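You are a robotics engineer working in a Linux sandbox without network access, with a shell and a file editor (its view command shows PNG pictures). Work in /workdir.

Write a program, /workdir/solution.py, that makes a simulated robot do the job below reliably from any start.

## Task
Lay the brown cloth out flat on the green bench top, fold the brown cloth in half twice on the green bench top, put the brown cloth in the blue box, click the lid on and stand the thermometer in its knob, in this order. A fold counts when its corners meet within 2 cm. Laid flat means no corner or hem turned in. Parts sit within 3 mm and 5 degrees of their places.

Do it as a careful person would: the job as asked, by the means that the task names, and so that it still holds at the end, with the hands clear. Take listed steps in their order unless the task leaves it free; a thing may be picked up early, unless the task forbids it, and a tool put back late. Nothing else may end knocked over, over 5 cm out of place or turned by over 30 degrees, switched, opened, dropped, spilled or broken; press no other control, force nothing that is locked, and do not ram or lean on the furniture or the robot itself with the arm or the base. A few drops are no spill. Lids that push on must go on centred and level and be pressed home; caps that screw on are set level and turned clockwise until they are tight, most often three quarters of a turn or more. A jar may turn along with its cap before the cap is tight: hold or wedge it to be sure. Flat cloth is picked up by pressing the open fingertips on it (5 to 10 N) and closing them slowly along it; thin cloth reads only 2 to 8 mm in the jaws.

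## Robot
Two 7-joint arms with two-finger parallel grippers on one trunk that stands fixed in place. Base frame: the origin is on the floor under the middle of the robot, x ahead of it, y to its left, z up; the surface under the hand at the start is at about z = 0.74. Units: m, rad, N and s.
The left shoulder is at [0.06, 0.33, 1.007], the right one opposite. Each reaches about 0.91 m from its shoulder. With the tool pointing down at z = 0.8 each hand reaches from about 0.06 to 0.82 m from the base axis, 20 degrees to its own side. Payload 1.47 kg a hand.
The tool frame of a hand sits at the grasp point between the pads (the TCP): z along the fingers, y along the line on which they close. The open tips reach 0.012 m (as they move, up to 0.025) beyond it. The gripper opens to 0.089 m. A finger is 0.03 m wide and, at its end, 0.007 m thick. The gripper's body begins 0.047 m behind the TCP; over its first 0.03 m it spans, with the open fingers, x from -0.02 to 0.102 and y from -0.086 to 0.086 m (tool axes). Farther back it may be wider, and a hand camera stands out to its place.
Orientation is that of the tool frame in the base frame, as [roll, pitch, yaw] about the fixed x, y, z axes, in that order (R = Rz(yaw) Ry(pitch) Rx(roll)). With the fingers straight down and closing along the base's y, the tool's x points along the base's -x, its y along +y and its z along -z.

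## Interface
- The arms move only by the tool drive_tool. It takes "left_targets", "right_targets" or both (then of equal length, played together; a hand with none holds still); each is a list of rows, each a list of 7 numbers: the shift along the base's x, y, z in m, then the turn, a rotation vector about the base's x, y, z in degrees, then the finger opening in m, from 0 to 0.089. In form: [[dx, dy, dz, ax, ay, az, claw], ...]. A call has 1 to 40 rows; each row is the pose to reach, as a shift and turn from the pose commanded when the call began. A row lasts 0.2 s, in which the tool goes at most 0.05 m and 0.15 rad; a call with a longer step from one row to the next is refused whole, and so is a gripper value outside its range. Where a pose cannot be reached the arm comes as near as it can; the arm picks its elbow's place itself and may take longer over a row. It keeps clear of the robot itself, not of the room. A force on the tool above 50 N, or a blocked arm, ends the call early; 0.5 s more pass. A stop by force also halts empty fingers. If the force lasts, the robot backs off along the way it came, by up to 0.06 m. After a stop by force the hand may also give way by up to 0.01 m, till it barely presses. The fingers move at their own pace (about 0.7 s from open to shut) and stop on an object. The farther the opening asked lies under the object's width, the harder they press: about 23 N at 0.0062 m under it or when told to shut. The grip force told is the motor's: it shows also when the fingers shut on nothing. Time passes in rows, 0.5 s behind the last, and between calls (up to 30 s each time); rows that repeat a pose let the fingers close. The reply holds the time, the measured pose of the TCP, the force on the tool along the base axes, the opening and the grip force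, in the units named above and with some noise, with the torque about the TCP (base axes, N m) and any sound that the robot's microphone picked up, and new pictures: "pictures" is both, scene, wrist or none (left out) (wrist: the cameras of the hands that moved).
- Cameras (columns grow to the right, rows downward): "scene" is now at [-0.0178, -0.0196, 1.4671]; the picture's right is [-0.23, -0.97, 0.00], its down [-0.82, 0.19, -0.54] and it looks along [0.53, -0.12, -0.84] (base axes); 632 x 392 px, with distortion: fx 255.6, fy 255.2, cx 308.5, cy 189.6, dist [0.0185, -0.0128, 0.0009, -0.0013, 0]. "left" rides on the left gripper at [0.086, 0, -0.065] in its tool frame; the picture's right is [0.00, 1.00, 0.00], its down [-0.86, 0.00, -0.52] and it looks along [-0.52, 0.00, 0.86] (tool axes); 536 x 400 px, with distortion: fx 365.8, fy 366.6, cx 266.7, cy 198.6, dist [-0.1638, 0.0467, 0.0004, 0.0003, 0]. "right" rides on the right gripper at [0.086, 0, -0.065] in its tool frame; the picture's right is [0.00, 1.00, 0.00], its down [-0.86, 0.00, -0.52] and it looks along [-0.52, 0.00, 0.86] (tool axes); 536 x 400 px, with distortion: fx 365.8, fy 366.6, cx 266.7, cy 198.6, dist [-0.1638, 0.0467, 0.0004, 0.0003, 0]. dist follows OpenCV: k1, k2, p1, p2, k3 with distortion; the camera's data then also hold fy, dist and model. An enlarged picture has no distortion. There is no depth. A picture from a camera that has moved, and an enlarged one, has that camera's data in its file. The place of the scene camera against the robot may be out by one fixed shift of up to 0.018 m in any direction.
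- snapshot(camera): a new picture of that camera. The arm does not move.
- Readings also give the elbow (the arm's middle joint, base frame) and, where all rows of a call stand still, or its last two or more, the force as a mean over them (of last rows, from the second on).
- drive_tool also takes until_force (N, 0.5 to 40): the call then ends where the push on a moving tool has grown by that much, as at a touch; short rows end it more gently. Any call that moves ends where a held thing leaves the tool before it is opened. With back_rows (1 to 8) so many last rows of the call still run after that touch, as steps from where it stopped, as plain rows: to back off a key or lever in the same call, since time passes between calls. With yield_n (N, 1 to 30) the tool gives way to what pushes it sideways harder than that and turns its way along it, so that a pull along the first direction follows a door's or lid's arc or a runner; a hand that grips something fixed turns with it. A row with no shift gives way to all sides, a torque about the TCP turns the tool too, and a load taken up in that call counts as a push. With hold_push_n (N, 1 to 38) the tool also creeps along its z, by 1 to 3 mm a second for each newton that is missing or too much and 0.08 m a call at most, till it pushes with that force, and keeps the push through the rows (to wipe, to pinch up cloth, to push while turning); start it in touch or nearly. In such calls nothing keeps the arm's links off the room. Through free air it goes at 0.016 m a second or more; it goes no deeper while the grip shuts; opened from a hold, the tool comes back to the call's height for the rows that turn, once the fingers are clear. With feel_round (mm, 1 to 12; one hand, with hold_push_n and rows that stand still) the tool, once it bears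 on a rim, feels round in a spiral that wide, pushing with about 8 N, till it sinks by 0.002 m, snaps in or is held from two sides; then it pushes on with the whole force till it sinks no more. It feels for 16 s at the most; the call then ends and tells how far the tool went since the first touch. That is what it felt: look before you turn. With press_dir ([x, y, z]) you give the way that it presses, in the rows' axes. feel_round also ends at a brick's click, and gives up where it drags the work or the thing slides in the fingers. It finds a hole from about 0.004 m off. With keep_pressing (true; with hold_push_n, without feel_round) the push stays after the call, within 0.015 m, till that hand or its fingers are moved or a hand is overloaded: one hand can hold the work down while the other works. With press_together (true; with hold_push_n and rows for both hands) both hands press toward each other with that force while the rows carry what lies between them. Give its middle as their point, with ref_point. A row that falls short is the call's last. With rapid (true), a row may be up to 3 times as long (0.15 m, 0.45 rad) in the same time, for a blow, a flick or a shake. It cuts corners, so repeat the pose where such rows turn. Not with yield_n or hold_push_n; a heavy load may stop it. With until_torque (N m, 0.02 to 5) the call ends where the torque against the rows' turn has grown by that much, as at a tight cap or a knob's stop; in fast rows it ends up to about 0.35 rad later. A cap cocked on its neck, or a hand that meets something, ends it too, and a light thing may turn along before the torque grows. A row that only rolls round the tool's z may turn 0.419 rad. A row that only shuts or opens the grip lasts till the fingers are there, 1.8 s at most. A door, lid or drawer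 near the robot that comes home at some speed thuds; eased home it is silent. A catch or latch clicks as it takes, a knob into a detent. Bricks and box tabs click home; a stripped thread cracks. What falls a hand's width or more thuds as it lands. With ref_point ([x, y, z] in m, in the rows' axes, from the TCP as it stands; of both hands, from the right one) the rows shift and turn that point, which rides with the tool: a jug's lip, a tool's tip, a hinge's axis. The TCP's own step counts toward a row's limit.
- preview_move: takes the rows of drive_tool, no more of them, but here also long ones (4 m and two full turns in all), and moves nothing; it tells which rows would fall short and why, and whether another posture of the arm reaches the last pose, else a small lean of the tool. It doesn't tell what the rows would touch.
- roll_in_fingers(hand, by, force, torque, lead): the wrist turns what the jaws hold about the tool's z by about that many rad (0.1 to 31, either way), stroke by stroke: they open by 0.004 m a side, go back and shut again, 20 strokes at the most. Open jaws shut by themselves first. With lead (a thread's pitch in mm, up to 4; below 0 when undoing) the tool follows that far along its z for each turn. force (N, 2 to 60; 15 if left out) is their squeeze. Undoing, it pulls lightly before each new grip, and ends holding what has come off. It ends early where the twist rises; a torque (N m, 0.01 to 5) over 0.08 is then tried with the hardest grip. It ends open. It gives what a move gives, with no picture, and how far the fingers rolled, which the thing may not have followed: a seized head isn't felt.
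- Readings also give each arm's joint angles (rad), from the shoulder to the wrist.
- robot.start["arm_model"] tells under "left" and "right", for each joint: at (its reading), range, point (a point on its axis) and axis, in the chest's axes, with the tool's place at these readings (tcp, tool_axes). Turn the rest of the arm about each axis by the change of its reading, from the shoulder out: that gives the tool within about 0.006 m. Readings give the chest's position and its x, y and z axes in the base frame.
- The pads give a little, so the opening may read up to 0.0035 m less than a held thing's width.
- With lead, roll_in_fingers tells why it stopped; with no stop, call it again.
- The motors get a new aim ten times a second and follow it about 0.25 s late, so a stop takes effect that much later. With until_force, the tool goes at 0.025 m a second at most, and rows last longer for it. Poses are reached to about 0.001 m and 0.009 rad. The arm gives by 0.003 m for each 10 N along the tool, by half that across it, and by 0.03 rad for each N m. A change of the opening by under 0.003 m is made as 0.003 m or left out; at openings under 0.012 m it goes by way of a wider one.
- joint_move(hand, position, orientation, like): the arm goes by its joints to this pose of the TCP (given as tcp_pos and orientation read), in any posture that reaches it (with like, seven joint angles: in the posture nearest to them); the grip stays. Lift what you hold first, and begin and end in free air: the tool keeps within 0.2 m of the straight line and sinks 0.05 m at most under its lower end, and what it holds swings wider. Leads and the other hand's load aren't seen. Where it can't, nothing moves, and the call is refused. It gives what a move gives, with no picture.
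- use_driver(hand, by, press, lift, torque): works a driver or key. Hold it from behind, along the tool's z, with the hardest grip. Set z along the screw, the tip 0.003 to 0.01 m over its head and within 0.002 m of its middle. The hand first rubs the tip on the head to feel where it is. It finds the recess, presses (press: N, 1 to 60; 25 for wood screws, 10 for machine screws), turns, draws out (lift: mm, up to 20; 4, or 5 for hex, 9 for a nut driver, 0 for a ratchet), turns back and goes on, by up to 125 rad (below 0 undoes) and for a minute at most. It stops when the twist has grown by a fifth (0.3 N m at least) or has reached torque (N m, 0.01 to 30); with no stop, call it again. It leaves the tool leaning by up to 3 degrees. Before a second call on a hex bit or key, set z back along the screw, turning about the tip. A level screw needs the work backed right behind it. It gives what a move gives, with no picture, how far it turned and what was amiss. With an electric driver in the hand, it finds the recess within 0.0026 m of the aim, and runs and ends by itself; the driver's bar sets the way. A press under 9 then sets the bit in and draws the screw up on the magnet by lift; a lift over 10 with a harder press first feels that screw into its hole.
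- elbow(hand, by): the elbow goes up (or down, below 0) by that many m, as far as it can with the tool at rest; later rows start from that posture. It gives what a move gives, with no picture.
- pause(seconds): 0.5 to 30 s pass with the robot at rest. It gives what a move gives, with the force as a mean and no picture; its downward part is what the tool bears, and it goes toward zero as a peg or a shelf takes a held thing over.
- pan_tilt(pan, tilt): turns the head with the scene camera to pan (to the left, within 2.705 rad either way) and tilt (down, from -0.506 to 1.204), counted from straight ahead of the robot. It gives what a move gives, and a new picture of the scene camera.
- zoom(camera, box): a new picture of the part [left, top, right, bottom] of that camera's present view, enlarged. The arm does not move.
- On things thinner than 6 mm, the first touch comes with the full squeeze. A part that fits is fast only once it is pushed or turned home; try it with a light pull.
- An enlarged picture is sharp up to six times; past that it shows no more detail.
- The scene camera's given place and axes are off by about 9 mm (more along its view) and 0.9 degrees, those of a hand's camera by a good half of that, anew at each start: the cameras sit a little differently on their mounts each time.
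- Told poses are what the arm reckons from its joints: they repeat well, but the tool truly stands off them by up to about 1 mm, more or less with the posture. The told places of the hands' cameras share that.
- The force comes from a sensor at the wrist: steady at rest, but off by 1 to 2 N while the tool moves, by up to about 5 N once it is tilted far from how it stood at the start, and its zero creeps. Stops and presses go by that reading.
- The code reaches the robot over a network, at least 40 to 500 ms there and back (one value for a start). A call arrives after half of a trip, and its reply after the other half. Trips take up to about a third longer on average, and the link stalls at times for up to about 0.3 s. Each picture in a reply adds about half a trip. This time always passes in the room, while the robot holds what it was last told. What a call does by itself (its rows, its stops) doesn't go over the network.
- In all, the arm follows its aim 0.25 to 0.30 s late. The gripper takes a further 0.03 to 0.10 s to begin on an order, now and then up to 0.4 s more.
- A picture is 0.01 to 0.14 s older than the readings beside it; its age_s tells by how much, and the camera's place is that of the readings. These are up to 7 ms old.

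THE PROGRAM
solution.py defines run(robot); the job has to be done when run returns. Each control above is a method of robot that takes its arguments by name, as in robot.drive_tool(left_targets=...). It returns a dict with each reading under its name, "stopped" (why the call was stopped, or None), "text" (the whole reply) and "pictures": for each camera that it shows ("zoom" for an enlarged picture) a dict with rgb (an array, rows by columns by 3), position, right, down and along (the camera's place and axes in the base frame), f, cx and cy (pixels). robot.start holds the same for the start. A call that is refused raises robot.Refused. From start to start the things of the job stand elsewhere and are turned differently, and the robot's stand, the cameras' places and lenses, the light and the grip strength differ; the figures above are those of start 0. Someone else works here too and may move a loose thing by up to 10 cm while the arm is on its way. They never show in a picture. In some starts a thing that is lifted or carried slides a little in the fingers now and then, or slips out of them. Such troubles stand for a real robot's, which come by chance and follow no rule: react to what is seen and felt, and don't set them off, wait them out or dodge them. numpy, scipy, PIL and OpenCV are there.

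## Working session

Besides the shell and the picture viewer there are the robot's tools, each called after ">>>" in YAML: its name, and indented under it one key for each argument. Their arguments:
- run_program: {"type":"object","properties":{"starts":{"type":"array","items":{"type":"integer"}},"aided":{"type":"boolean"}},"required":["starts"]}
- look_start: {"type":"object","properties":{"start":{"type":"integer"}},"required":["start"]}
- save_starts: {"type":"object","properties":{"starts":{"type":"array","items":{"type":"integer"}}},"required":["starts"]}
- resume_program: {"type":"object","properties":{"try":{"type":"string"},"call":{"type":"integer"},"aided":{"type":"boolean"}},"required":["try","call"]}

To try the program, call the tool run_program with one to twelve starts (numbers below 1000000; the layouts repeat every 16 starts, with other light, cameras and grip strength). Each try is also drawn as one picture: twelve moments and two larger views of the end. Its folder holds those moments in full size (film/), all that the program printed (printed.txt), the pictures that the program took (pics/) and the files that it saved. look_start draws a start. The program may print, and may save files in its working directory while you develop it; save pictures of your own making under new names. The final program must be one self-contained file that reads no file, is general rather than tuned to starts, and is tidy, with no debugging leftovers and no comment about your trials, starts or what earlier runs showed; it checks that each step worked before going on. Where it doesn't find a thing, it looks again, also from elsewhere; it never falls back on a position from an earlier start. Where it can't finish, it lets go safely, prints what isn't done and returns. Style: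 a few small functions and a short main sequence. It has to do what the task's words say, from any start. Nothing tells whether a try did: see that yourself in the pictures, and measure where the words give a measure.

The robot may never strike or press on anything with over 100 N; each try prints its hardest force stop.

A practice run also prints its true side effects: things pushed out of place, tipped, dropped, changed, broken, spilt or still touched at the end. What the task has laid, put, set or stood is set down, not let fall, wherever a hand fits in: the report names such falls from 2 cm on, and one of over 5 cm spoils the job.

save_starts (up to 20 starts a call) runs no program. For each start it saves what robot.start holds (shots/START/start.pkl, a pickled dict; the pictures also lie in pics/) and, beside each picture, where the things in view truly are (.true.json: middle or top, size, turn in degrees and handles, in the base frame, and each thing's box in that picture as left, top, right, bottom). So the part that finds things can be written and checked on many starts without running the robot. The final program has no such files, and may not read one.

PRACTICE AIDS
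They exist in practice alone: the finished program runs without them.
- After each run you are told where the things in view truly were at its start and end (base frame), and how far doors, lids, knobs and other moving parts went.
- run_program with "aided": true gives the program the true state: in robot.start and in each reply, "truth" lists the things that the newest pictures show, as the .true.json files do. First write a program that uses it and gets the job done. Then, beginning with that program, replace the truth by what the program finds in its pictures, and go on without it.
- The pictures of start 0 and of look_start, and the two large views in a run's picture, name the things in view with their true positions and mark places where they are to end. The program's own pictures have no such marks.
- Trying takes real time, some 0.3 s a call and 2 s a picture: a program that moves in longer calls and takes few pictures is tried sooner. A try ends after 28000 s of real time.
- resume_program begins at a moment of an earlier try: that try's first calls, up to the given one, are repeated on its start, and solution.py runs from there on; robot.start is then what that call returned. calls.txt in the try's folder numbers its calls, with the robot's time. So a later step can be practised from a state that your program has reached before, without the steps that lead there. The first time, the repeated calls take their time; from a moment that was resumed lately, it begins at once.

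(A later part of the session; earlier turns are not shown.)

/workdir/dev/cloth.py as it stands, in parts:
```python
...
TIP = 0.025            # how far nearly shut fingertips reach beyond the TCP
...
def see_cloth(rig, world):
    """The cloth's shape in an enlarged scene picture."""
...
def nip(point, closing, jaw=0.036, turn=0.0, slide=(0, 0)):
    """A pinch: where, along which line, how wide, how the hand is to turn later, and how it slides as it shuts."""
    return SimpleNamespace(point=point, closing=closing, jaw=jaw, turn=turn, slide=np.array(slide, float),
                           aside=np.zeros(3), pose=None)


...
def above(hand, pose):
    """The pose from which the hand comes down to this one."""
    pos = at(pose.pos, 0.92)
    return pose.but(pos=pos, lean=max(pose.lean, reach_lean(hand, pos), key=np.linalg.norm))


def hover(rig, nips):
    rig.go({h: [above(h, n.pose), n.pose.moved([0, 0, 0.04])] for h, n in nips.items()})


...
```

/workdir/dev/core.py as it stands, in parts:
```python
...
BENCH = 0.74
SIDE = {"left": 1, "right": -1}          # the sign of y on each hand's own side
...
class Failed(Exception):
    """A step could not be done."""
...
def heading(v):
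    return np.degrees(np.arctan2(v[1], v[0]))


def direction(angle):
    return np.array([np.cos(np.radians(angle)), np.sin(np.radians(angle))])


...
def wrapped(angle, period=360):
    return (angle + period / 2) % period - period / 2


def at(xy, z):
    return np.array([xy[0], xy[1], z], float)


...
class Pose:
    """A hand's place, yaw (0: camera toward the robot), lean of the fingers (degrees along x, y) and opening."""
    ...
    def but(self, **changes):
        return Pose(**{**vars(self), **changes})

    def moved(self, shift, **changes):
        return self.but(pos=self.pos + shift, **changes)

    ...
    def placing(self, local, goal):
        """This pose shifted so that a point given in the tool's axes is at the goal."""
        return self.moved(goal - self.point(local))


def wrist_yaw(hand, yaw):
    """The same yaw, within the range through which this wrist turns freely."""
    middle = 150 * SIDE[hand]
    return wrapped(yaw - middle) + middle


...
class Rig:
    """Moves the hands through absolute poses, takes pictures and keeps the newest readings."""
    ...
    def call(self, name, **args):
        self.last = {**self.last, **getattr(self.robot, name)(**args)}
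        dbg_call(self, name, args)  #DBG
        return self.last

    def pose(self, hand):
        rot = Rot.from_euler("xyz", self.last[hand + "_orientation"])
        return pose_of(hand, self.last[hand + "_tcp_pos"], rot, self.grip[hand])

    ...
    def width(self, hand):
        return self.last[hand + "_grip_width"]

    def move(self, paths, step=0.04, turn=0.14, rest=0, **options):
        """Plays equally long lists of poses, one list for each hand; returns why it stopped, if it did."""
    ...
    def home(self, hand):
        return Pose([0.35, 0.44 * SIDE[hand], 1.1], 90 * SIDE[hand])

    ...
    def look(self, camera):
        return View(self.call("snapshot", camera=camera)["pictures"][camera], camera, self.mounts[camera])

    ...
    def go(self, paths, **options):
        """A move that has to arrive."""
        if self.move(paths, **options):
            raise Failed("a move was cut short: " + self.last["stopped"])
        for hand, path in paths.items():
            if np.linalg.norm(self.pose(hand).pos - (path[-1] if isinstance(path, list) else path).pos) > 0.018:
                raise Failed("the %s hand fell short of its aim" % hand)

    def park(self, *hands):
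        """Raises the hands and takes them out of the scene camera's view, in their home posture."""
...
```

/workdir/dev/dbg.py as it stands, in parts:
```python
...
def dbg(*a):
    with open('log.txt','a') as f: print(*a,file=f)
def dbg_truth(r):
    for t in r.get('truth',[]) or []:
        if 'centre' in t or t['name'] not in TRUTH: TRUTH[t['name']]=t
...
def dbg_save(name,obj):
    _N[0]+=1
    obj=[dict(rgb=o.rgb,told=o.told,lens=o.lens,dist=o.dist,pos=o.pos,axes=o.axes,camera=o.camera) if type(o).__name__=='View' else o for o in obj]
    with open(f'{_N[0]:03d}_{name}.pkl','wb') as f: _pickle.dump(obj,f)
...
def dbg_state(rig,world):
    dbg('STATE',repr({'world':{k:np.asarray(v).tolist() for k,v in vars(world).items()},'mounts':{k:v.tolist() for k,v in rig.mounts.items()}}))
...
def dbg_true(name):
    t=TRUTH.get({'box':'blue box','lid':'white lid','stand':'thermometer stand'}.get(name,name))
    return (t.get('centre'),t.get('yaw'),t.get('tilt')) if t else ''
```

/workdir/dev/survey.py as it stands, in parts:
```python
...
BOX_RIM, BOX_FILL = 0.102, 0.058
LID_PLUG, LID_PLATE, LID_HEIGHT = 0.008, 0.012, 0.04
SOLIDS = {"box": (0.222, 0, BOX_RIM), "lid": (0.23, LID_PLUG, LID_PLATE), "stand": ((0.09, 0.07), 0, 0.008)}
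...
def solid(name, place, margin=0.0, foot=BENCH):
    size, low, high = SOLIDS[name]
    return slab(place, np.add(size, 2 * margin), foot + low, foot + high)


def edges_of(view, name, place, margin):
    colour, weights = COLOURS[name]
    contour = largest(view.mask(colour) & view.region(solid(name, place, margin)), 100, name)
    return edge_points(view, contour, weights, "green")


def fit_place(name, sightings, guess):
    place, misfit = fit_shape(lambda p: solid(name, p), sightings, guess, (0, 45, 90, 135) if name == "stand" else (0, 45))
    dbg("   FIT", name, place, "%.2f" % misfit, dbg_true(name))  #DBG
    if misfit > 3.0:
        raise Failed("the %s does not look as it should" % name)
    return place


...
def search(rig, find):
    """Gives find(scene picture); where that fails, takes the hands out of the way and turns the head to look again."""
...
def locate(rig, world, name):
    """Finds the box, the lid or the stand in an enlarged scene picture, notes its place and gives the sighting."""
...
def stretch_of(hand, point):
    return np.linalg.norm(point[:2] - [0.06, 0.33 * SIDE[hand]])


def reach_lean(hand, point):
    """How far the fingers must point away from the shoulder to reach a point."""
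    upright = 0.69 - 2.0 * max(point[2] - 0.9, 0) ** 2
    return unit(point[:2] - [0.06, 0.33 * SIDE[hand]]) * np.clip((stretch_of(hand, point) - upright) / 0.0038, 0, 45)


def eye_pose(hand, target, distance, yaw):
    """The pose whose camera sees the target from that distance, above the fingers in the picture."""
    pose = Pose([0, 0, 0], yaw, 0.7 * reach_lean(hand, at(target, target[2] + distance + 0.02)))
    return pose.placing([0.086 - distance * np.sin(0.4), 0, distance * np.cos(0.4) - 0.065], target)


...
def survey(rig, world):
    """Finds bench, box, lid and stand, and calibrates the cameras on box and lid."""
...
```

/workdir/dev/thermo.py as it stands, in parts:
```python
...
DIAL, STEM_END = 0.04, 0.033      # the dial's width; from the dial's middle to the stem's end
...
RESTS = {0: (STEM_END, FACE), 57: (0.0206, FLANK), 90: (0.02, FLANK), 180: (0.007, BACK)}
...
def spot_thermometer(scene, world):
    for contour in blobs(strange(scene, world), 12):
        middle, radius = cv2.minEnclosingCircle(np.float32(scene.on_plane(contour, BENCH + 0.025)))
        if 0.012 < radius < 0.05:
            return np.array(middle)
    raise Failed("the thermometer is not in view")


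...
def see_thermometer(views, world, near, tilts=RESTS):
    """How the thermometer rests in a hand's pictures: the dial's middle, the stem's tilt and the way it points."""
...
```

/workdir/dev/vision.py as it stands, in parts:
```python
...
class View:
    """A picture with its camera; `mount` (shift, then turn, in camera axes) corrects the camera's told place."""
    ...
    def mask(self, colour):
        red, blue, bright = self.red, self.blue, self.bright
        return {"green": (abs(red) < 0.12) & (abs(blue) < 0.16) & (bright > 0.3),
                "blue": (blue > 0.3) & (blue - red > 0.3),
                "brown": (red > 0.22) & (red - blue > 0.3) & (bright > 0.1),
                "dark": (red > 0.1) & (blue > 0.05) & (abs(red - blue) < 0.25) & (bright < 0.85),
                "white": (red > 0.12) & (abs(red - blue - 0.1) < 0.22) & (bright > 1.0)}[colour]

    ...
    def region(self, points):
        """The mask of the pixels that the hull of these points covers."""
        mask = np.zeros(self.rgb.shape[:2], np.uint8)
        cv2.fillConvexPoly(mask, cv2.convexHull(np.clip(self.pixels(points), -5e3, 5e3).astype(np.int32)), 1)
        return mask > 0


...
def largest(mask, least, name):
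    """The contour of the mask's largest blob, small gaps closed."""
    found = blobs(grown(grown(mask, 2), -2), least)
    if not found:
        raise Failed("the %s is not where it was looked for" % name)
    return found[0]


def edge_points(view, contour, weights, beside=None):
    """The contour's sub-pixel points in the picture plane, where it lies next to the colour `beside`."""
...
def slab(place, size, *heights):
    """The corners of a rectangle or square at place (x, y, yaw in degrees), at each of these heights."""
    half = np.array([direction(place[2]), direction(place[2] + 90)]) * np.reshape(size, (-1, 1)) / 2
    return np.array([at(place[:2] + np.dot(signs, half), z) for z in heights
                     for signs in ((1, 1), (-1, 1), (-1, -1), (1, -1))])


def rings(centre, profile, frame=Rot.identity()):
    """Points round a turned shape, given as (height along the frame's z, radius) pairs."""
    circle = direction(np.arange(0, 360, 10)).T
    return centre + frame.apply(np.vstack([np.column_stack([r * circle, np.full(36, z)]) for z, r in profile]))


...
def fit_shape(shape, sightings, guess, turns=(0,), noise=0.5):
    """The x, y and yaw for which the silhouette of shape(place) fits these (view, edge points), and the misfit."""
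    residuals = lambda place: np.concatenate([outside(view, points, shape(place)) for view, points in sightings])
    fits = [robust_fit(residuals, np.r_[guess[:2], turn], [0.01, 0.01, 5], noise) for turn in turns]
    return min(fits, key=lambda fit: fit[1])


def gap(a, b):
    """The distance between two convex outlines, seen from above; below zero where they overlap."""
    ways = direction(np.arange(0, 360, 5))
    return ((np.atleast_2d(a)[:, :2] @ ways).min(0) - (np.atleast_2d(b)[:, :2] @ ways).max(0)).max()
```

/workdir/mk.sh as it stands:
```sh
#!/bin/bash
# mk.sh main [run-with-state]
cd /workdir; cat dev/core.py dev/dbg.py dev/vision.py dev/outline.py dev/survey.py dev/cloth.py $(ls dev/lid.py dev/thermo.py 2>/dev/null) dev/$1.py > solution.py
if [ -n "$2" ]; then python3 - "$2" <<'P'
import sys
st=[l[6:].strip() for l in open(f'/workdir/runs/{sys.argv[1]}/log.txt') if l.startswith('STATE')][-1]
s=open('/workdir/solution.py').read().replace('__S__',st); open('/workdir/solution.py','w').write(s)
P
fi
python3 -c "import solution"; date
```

```bash
cd /workdir && cat > dev/lid.py <<'E'

# ------------------------------------------------------------------ taking and setting down rigid things

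UP = np.array([0, 0, 1.0])


def look_from(rig, hand, pose):
    rig.go({hand: pose}, rest=2, pictures="wrist")
    return View(rig.last["pictures"][hand], hand, rig.mounts[hand])


def carried(pose, place, goal, turn=0.0):
    """The pose that brings a thing held at this place to the goal, turned about the vertical."""
    spin = Rot.from_euler("z", turn, degrees=True)
    return Pose(at(goal, 0) + spin.apply(pose.pos - at(place, 0)), pose.yaw + turn,
                spin.apply(at(pose.lean, 0))[:2], pose.grip)


def check_held(rig, hand, width):
    if abs(rig.width(hand) - width + 0.001) > 0.004:
        raise Failed("the %s hand does not hold what it should" % hand)


def seize(rig, hand, grip, shift_seen, width):
    """Takes a last look from just above the grip, comes down by feel and shuts; gives the holding pose."""
    if np.linalg.norm(shift_seen(look_from(rig, hand, grip.moved(0.055 * UP)))) > 0.007:
        raise Failed("the thing has moved")
    rig.go({hand: grip}, step=0.01, until_force=5)
    rig.go({hand: grip.but(grip=0.0)}, rest=1)
    check_held(rig, hand, width)
    return grip.but(grip=0.0)


def set_down(rig, hand, pose, opening):
    """Lowers what the hand holds till it touches, near this pose, and opens the fingers."""
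    rig.go({hand: pose.moved(0.012 * UP)}, step=0.02)
    rig.move({hand: pose.moved(-0.008 * UP)}, step=0.002, until_force=2.5)
    rig.go({hand: rig.pose(hand).but(grip=opening)}, rest=1)


def withdraw(rig, hand):
    rig.go({hand: rig.pose(hand).moved(0.07 * UP)}, step=0.02)


# ------------------------------------------------------------------ the lid

KNOB = 0.032


def see_knob(view, place, foot=BENCH):
    """Where the knob of a lid whose foot is at this height stands in a hand's picture."""
    knob = lambda p: rings(at(p, foot), [(LID_PLATE, KNOB / 2), (LID_HEIGHT - 0.0005, KNOB / 2)])
    contour = largest(view.mask("blue") & view.region(slab(np.r_[place[:2], 0], 0.08, foot, foot + LID_HEIGHT)), 400, "knob")
    found, misfit = fit_shape(knob, [(view, edge_points(view, contour, (-1, 0, 0.3)))], place)
    dbg("   KNOB", found[:2], "%.2f" % misfit, dbg_true("lid"))  #DBG
    if misfit > 2.6:
        raise Failed("the knob does not look as it should")
    return found[:2]


def take_lid(rig, world, hand, yaw):
    """Grips the knob, leaning about the closing line if the reach calls for it."""
    tips = at(world.lid, BENCH + LID_PLATE + 0.004)
    lean = reach_lean(hand, tips)
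    if lean.any():
        yaw = wrist_yaw(hand, heading(lean) + 180)
    lifted = 0.015 * np.sin(np.radians(np.linalg.norm(lean))) + 0.012
    grip = Pose(tips, yaw, lean, 0.06).placing([0, 0, TIP - 0.003 - 0.012], tips + lifted * UP)
    rig.go({hand: above(hand, grip)})
    return seize(rig, hand, grip, lambda view: see_knob(view, world.lid) - world.lid[:2], KNOB)


def shift_lid(rig, world, place, obstacles):
    """Carries the lid low over the bench with the left hand and sets it down at a new place."""
    grip = take_lid(rig, world, "left", 120)
    swept = np.vstack([solid("lid", p) for p in (world.lid, place)])
    lift = UP * (0.014 if all(gap(swept, o) > 0.02 for o in obstacles) else 0.058)
    goal = carried(grip, world.lid, place, wrapped(place[2] - world.lid[2], 90))
    rig.go({"left": [grip.moved(lift), goal.moved(lift)]}, step=0.025)
    set_down(rig, "left", goal, 0.06)
    withdraw(rig, "left")
    rig.park("left")
    locate(rig, world, "lid")


def obstacles_of(world):
    return [solid("stand", world.stand), slab(np.r_[search_thermometer(world), 0], 0.05, 0)]


def measure(rig, world, name, yaws):
    """Notes the place of the box or the lid as the right hand's camera sees it from opposite sides."""
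    place = getattr(world, name)
    views = [look_from(rig, "right", eye_pose("right", at(place, BENCH + SOLIDS[name][2]), 0.3, yaw)) for yaw in yaws]
    dbg_save(name, views)  #DBG
    for v in views: fit_place(name, [(v, edges_of(v, name, place, 0.04))], place)  #DBG
    setattr(world, name, fit_place(name, [(view, edges_of(view, name, place, 0.04)) for view in views], place))


def close_box(rig, world):
    """Brings the lid within the right hand's reach, sets it on the box and presses it home."""
    locate(rig, world, "box")
    locate(rig, world, "lid")
    if stretch_of("right", world.lid) > 0.68:
        things = [solid("stand", world.stand), slab(np.r_[search(rig, lambda s: spot_thermometer(s, world)), 0], 0.05, 0)]
        shift_lid(rig, world, np.r_[world.middle - [0, 0.03], world.box[2]], things)
    measure(rig, world, "box", (0, -180))
    measure(rig, world, "lid", (-180, 0))
    grip = take_lid(rig, world, "right", -60)
    rig.look("right")  #DBG
    seat = carried(grip, world.lid, world.box, wrapped(world.box[2] - world.lid[2], 90)).moved((BOX_RIM - LID_PLUG) * UP)
    seat = seat.moved(P["lid_off"])  #DBG
    over = seat.moved(0.022 * UP)
    rig.go({"right": [grip.but(pos=at(grip.pos, over.pos[2])), over]}, step=0.025, rest=2,
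           pictures="both",  #DBG
           )
    dbg("   over", dbg_true("lid"), dbg_true("box"), "seat", seat.pos)  #DBG
    rig.move({"right": seat.moved(-0.004 * UP)}, step=0.002, until_force=5)
    rig.call("drive_tool", right_targets=[[0, 0, 0, 0, 0, 0, 0]] * 10, hold_push_n=30, pictures="both")
    dbg("   pressed", dbg_true("lid"), dbg_true("box"), rig.pose("right").pos - seat.pos)  #DBG
    rig.call("pause", seconds=0.5)  #DBG
    rig.move({"right": rig.pose("right").moved(0.004 * UP)}, step=0.002, rest=3)
    rig.go({"right": rig.pose("right").but(grip=0.06)}, rest=1)
    withdraw(rig, "right")
    world.lid = world.box
E
python3 - <<'E'
s=open('/workdir/dev/lid.py').read()
s=s.replace(s[s.index('def obstacles_of'):s.index('def measure')],'')
open('/workdir/dev/lid.py','w').write(s)
E
cat >> dev/thermo.py <<'E'


def find_thermometer(rig, world):
    """Looks at the thermometer from two sides with the hand that is to take it."""
    near = search(rig, lambda scene: spot_thermometer(scene, world))
    hand = "right" if stretch_of("right", near) < 0.66 and near[1] < world.middle[1] + 0.06 else "left"
    views = [look_from(rig, hand, eye_pose(hand, at(near, BENCH + 0.03), 0.2, yaw * SIDE[hand])) for yaw in (30, 150)]
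    dbg_save("th", views)  #DBG
    return hand, see_thermometer(views, world, near)


def dial_pose(middle, yaw, lean, grip, depth=0.008):
    """The pose with the dial's middle between the pads, the fingers leaning by so much toward the camera's side."""
    return Pose(middle, yaw, lean * direction(yaw + 180), grip).placing([0, 0, depth], middle)


def take_thermometer(rig, world, hand, seen):
    """Grips the dial by its rim; gives the pose and the dial's middle in the tool's axes."""
    lean = -12 if seen.tilt == 180 else 0
    depth = min(TIP - 0.003 - 0.015 * np.sin(np.radians(-lean)) - 0.012, 1) if seen.tilt != 180 else 0.0205
    if seen.tilt % 180:
        yaw = wrist_yaw(hand, seen.way)
    else:
        post, lid = rings(at(world.stand, 0), [(0, 0.014)]), solid("lid", world.lid)
        def crowded(yaw):
            fingers = slab(np.r_[seen.middle[:2], yaw], (0.03, 0.085), 0)
            things = (post,) if seen.tilt == 0 else (solid("stand", world.stand), lid)
            return 100 * sum(max(0, 0.008 - gap(fingers, t)) for t in things) + abs(abs(yaw) - 120) / 900
        yaw = min(SIDE[hand] * np.arange(30, 220, 10), key=crowded)
    grip = dial_pose(seen.middle, yaw, lean, 0.062, depth)
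    rig.go({hand: above(hand, grip)})
    shift = lambda view: see_thermometer([view], world, seen.middle, [seen.tilt]).middle[:2] - seen.middle[:2]
    return seize(rig, hand, grip, shift, DIAL), depth


def stand_upright(rig, world, hand, seen, place):
    """Brings the thermometer to a free place and stands it on its stem, in quarter turns at the most."""
    grip, depth = take_thermometer(rig, world, hand, seen)
    lean = -np.linalg.norm(grip.lean)
    yaw = wrist_yaw(hand, heading(place - [0.06, 0.33 * SIDE[hand]]) + 180)
    lifted = dial_pose(at(place, BENCH + 0.085), yaw, lean, 0.0, depth)
    rig.go({hand: [grip.but(pos=at(grip.pos, lifted.pos[2])), lifted]}, step=0.03,
           pictures="wrist",  #DBG
           )
    if seen.tilt == 180:
        wheel = at(place, BENCH + RESTS[90][0])
        rig.go({hand: dial_pose(wheel + 0.04 * UP, yaw, 70, 0.0, depth)})
        set_down(rig, hand, dial_pose(wheel, yaw, 70, 0.0, depth), 0.047)
        rig.call("pause", seconds=0.6); rig.look(hand); dbg(dbg_true("thermometer"))  #DBG
        lean, depth = -22, 0.012
        rig.go({hand: [dial_pose(wheel, yaw, angle, 0.047, depth) for angle in (45, 20, 0, lean)]})
        rig.go({hand: dial_pose(wheel, yaw, lean, 0.0, depth)}, rest=1,
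               pictures="wrist",  #DBG
               )
        check_held(rig, hand, DIAL)
        rig.go({hand: rig.pose(hand).moved(0.035 * UP)}, step=0.02)
    lean += min(seen.tilt, 90)
    standing = dial_pose(at(place, BENCH + STEM_END), yaw, lean, 0.0, depth)
    rig.go({hand: standing.moved(0.025 * UP)})
    set_down(rig, hand, standing, 0.062)
    withdraw(rig, hand)
    rig.look(hand); dbg(dbg_true("thermometer"))  #DBG
    rig.park(hand)


def stand_in_knob(rig, world):
    """Stands the thermometer up within the right hand's reach, takes it by the dial and feeds the stem into the knob."""
    for _ in range(4):
        hand, seen = find_thermometer(rig, world)
        if hand == "right" and seen.tilt == 0:
            break
        stand_upright(rig, world, hand, seen, world.middle)
    grip, depth = take_thermometer(rig, world, hand, seen)
    foot = BENCH + BOX_RIM - LID_PLUG
    top = at(world.box, foot + LID_HEIGHT + STEM_END)
    view_pose = dial_pose(top + at(0.05 * direction(grip.yaw), 0.02), grip.yaw, 0, 0.0, depth)
    rig.look("right")  #DBG
    rig.go({hand: grip.but(pos=at(grip.pos, view_pose.pos[2]))}, step=0.025,
           pictures="wrist",  #DBG
           )
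    view = look_from(rig, hand, view_pose)
    dbg_save("inhand", [view])  #DBG
    top = at(see_knob(view, world.box, foot), top[2])
    aim = dial_pose(top, grip.yaw, 0, 0.0, depth)
    rig.go({hand: aim.moved(0.008 * UP)}, step=0.015, rest=1,
           pictures="both",  #DBG
           )
    dbg("   over", dbg_true("thermometer"), dbg_true("lid"))  #DBG
    rig.move({hand: aim.moved(-0.03 * UP)}, step=0.002, until_force=4)
    dbg("   sunk", aim.pos - rig.pose(hand).pos)  #DBG
    if aim.pos[2] - rig.pose(hand).pos[2] < 0.005:
        rig.call("drive_tool", right_targets=[[0, 0, 0, 0, 0, 0, 0]] * 3, hold_push_n=10, feel_round=5)
    rig.call("drive_tool", right_targets=[[0, 0, 0, 0, 0, 0, 0]] * 8, hold_push_n=12)
    dbg("   sunk", aim.pos - rig.pose(hand).pos)  #DBG
    rig.go({hand: rig.pose(hand).but(grip=0.062)}, rest=1)
    withdraw(rig, hand)
    rig.look("right"); dbg(dbg_true("thermometer"), dbg_true("lid"))  #DBG
E
cat > dev/e12.py <<'E'


P=dict(lid_off=np.zeros(3),pics=False)
def dump_cloth(rig,world):
    cloth=see_cloth(rig,world); c=cloth.line.mean(0)
    nips={"right":nip(c,direction(0),0.06)}; aim(world,nips); hover(rig,nips)
    p=nips["right"].pose
    rig.move({"right":p.moved([0,0,0.002])},until_force=6); rig.move({"right":rig.pose("right").but(grip=0.0)},rest=2)
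    rig.move({"right":[p.but(pos=at(c,1.08),grip=0.0),p.but(pos=[0.13,-0.62,1.08],grip=0.0),p.but(pos=[0.13,-0.62,1.08])]},rest=2)
    rig.park()
def run(robot):
    rig=Rig(robot); dbg_truth(robot.start); world=SimpleNamespace()
    survey(rig,world)
    world.middle=np.array([max(0.35,world.bench[:,0].min()+0.035)+0.16, world.box[1]+0.111+0.09+0.16])
    dump_cloth(rig,world)
    dbg_state(rig,world); dbg('real',_time.time()-_T0)
    for step in (close_box,stand_in_knob):
        for k in range(2):
            try:
                step(rig,world); rig.park(); break
            except Failed as e:
                dbg('FAILED',e); rig.move({h:rig.pose(h).but(grip=0.07) for h in SIDE},rest=2); rig.park()
        dbg_state(rig,world); dbg('real',_time.time()-_T0)
E
./mk.sh e12
```

```text
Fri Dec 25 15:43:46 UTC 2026
```

>>> run_program:
  starts: [0,1,15,9]
  aided: true

```text
start 0: the program ran to its end; ended at 293 s after 129 calls; force stops 0; side effects: cb cloth on the floor; picture: runs/021_start0/film.png
truly, at the start (base frame, m): brown cloth middle [0.44, -0.105, 0.758], its own corners [[0.477, -0.031, 0.741], [0.545, -0.1, 0.742], [0.331, -0.171, 0.741], [0.345, 0.009, 0.742]], 33% lying open; green bench top top [0.6, -0.1, 0.74], turned -90.0 degrees; blue box top [0.47, -0.425, 0.798], turned -90.0 degrees; thermometer middle [0.311, 0.16, 0.76], turned 68.0 degrees; white lid middle [0.599, 0.144, 0.76], turned 70.0 degrees; blue box middle [0.47, -0.425, 0.791], turned -90.0 degrees; thermometer stand middle [0.33, 0.225, 0.758], turned -90.0 degrees
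truly, at the end (base frame, m): brown cloth middle [0.059, -0.621, 0.012], its own corners [[0.19, -0.533, 0.001], [0.138, -0.745, 0.001], [-0.038, -0.697, 0.002], [0.05, -0.455, 0.002]], 44% lying open; green bench top top [0.6, -0.1, 0.74], turned -90.0 degrees; blue box top [0.47, -0.425, 0.798], turned -90.0 degrees; thermometer middle [0.521, -0.058, 0.752], turned 111.0 degrees; white lid middle [0.47, -0.425, 0.854], turned 90.0 degrees; blue box middle [0.47, -0.425, 0.791], turned -90.0 degrees; thermometer stand middle [0.33, 0.225, 0.758], turned -90.0 degrees

start 1: the program ran to its end; ended at 215 s after 98 calls; force stops 0; side effects: cb cloth on the floor; picture: runs/021_start1/film.png
truly, at the start (base frame, m): brown cloth middle [0.533, 0.068, 0.755], its own corners [[0.577, 0.116, 0.741], [0.644, 0.084, 0.744], [0.451, -0.044, 0.741], [0.462, 0.175, 0.742]], 37% lying open; green bench top top [0.65, 0.05, 0.74], turned -90.0 degrees; blue box top [0.52, -0.275, 0.798], turned -90.0 degrees; thermometer middle [0.434, 0.282, 0.76], turned -84.0 degrees; white lid middle [0.706, 0.415, 0.76], turned -58.0 degrees; blue box middle [0.52, -0.275, 0.791], turned -90.0 degrees; thermometer stand middle [0.386, 0.375, 0.758], turned -94.0 degrees
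truly, at the end (base frame, m): brown cloth middle [0.08, -0.72, 0.01], its own corners [[0.024, -0.679, 0.001], [0.264, -0.805, 0.003], [0.002, -0.886, 0.002], [-0.057, -0.593, 0.004]], 55% lying open; green bench top top [0.65, 0.05, 0.74], turned -90.0 degrees; thermometer middle [0.523, -0.28, 0.875], turned 165.0 degrees; white lid middle [0.53, -0.263, 0.862], turned -94.0 degrees; thermometer stand middle [0.386, 0.375, 0.758], turned -94.0 degrees; blue box middle [0.52, -0.275, 0.791], turned -90.0 degrees

start 15: the program ran to its end; ended at 296 s after 122 calls; force stops 0; side effects: cb cloth on the floor; picture: runs/021_start15/film.png
truly, at the start (base frame, m): brown cloth middle [0.506, -0.069, 0.756], its own corners [[0.539, -0.022, 0.741], [0.604, -0.048, 0.746], [0.454, -0.176, 0.741], [0.43, 0.028, 0.742]], 26% lying open; green bench top top [0.65, -0.05, 0.74], turned -90.0 degrees; blue box top [0.52, -0.375, 0.798], turned -90.0 degrees; thermometer middle [0.334, 0.334, 0.752], turned 69.0 degrees; white lid middle [0.672, 0.248, 0.76], turned 156.0 degrees; blue box middle [0.52, -0.375, 0.791], turned -90.0 degrees
truly, at the end (base frame, m): brown cloth middle [0.074, -0.63, 0.012], its own corners [[0.15, -0.605, 0.001], [0.212, -0.723, 0.013], [-0.093, -0.719, 0.002], [-0.029, -0.503, 0.002]], 46% lying open; green bench top top [0.65, -0.05, 0.74], turned -90.0 degrees; blue box top [0.52, -0.375, 0.798], turned -90.0 degrees; thermometer middle [0.52, -0.375, 0.868], turned -22.0 degrees; white lid middle [0.52, -0.375, 0.854], turned -180.0 degrees; blue box middle [0.52, -0.375, 0.791], turned -90.0 degrees; thermometer stand middle [0.382, 0.283, 0.758], turned -93.0 degrees

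start 9: the program ran to its end; ended at 225 s after 99 calls; force stops 0; side effects: cb cloth on the floor; picture: runs/021_start9/film.png
truly, at the start (base frame, m): brown cloth middle [0.428, 0.004, 0.756], its own corners [[0.463, 0.061, 0.741], [0.537, 0.034, 0.744], [0.334, -0.088, 0.743], [0.336, 0.098, 0.742]], 32% lying open; green bench top top [0.6, 0.05, 0.74], turned -90.0 degrees; blue box top [0.47, -0.275, 0.798], turned -90.0 degrees; thermometer middle [0.362, 0.386, 0.768], turned -112.0 degrees; white lid middle [0.626, 0.288, 0.76], turned 164.0 degrees; blue box middle [0.47, -0.275, 0.791], turned -90.0 degrees; thermometer stand middle [0.372, 0.415, 0.758], turned -94.0 degrees
truly, at the end (base frame, m): brown cloth middle [0.101, -0.629, 0.009], its own corners [[0.195, -0.519, 0.001], [0.161, -0.742, 0.002], [0.142, -0.691, 0.001], [0.038, -0.47, 0.004]], 51% lying open; green bench top top [0.6, 0.05, 0.74], turned -90.0 degrees; thermometer middle [0.469, -0.274, 0.868], turned -42.0 degrees; white lid middle [0.469, -0.275, 0.854], turned -180.0 degrees; thermometer stand middle [0.372, 0.416, 0.758], turned -94.0 degrees; blue box middle [0.469, -0.275, 0.791], turned -90.0 degrees
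```

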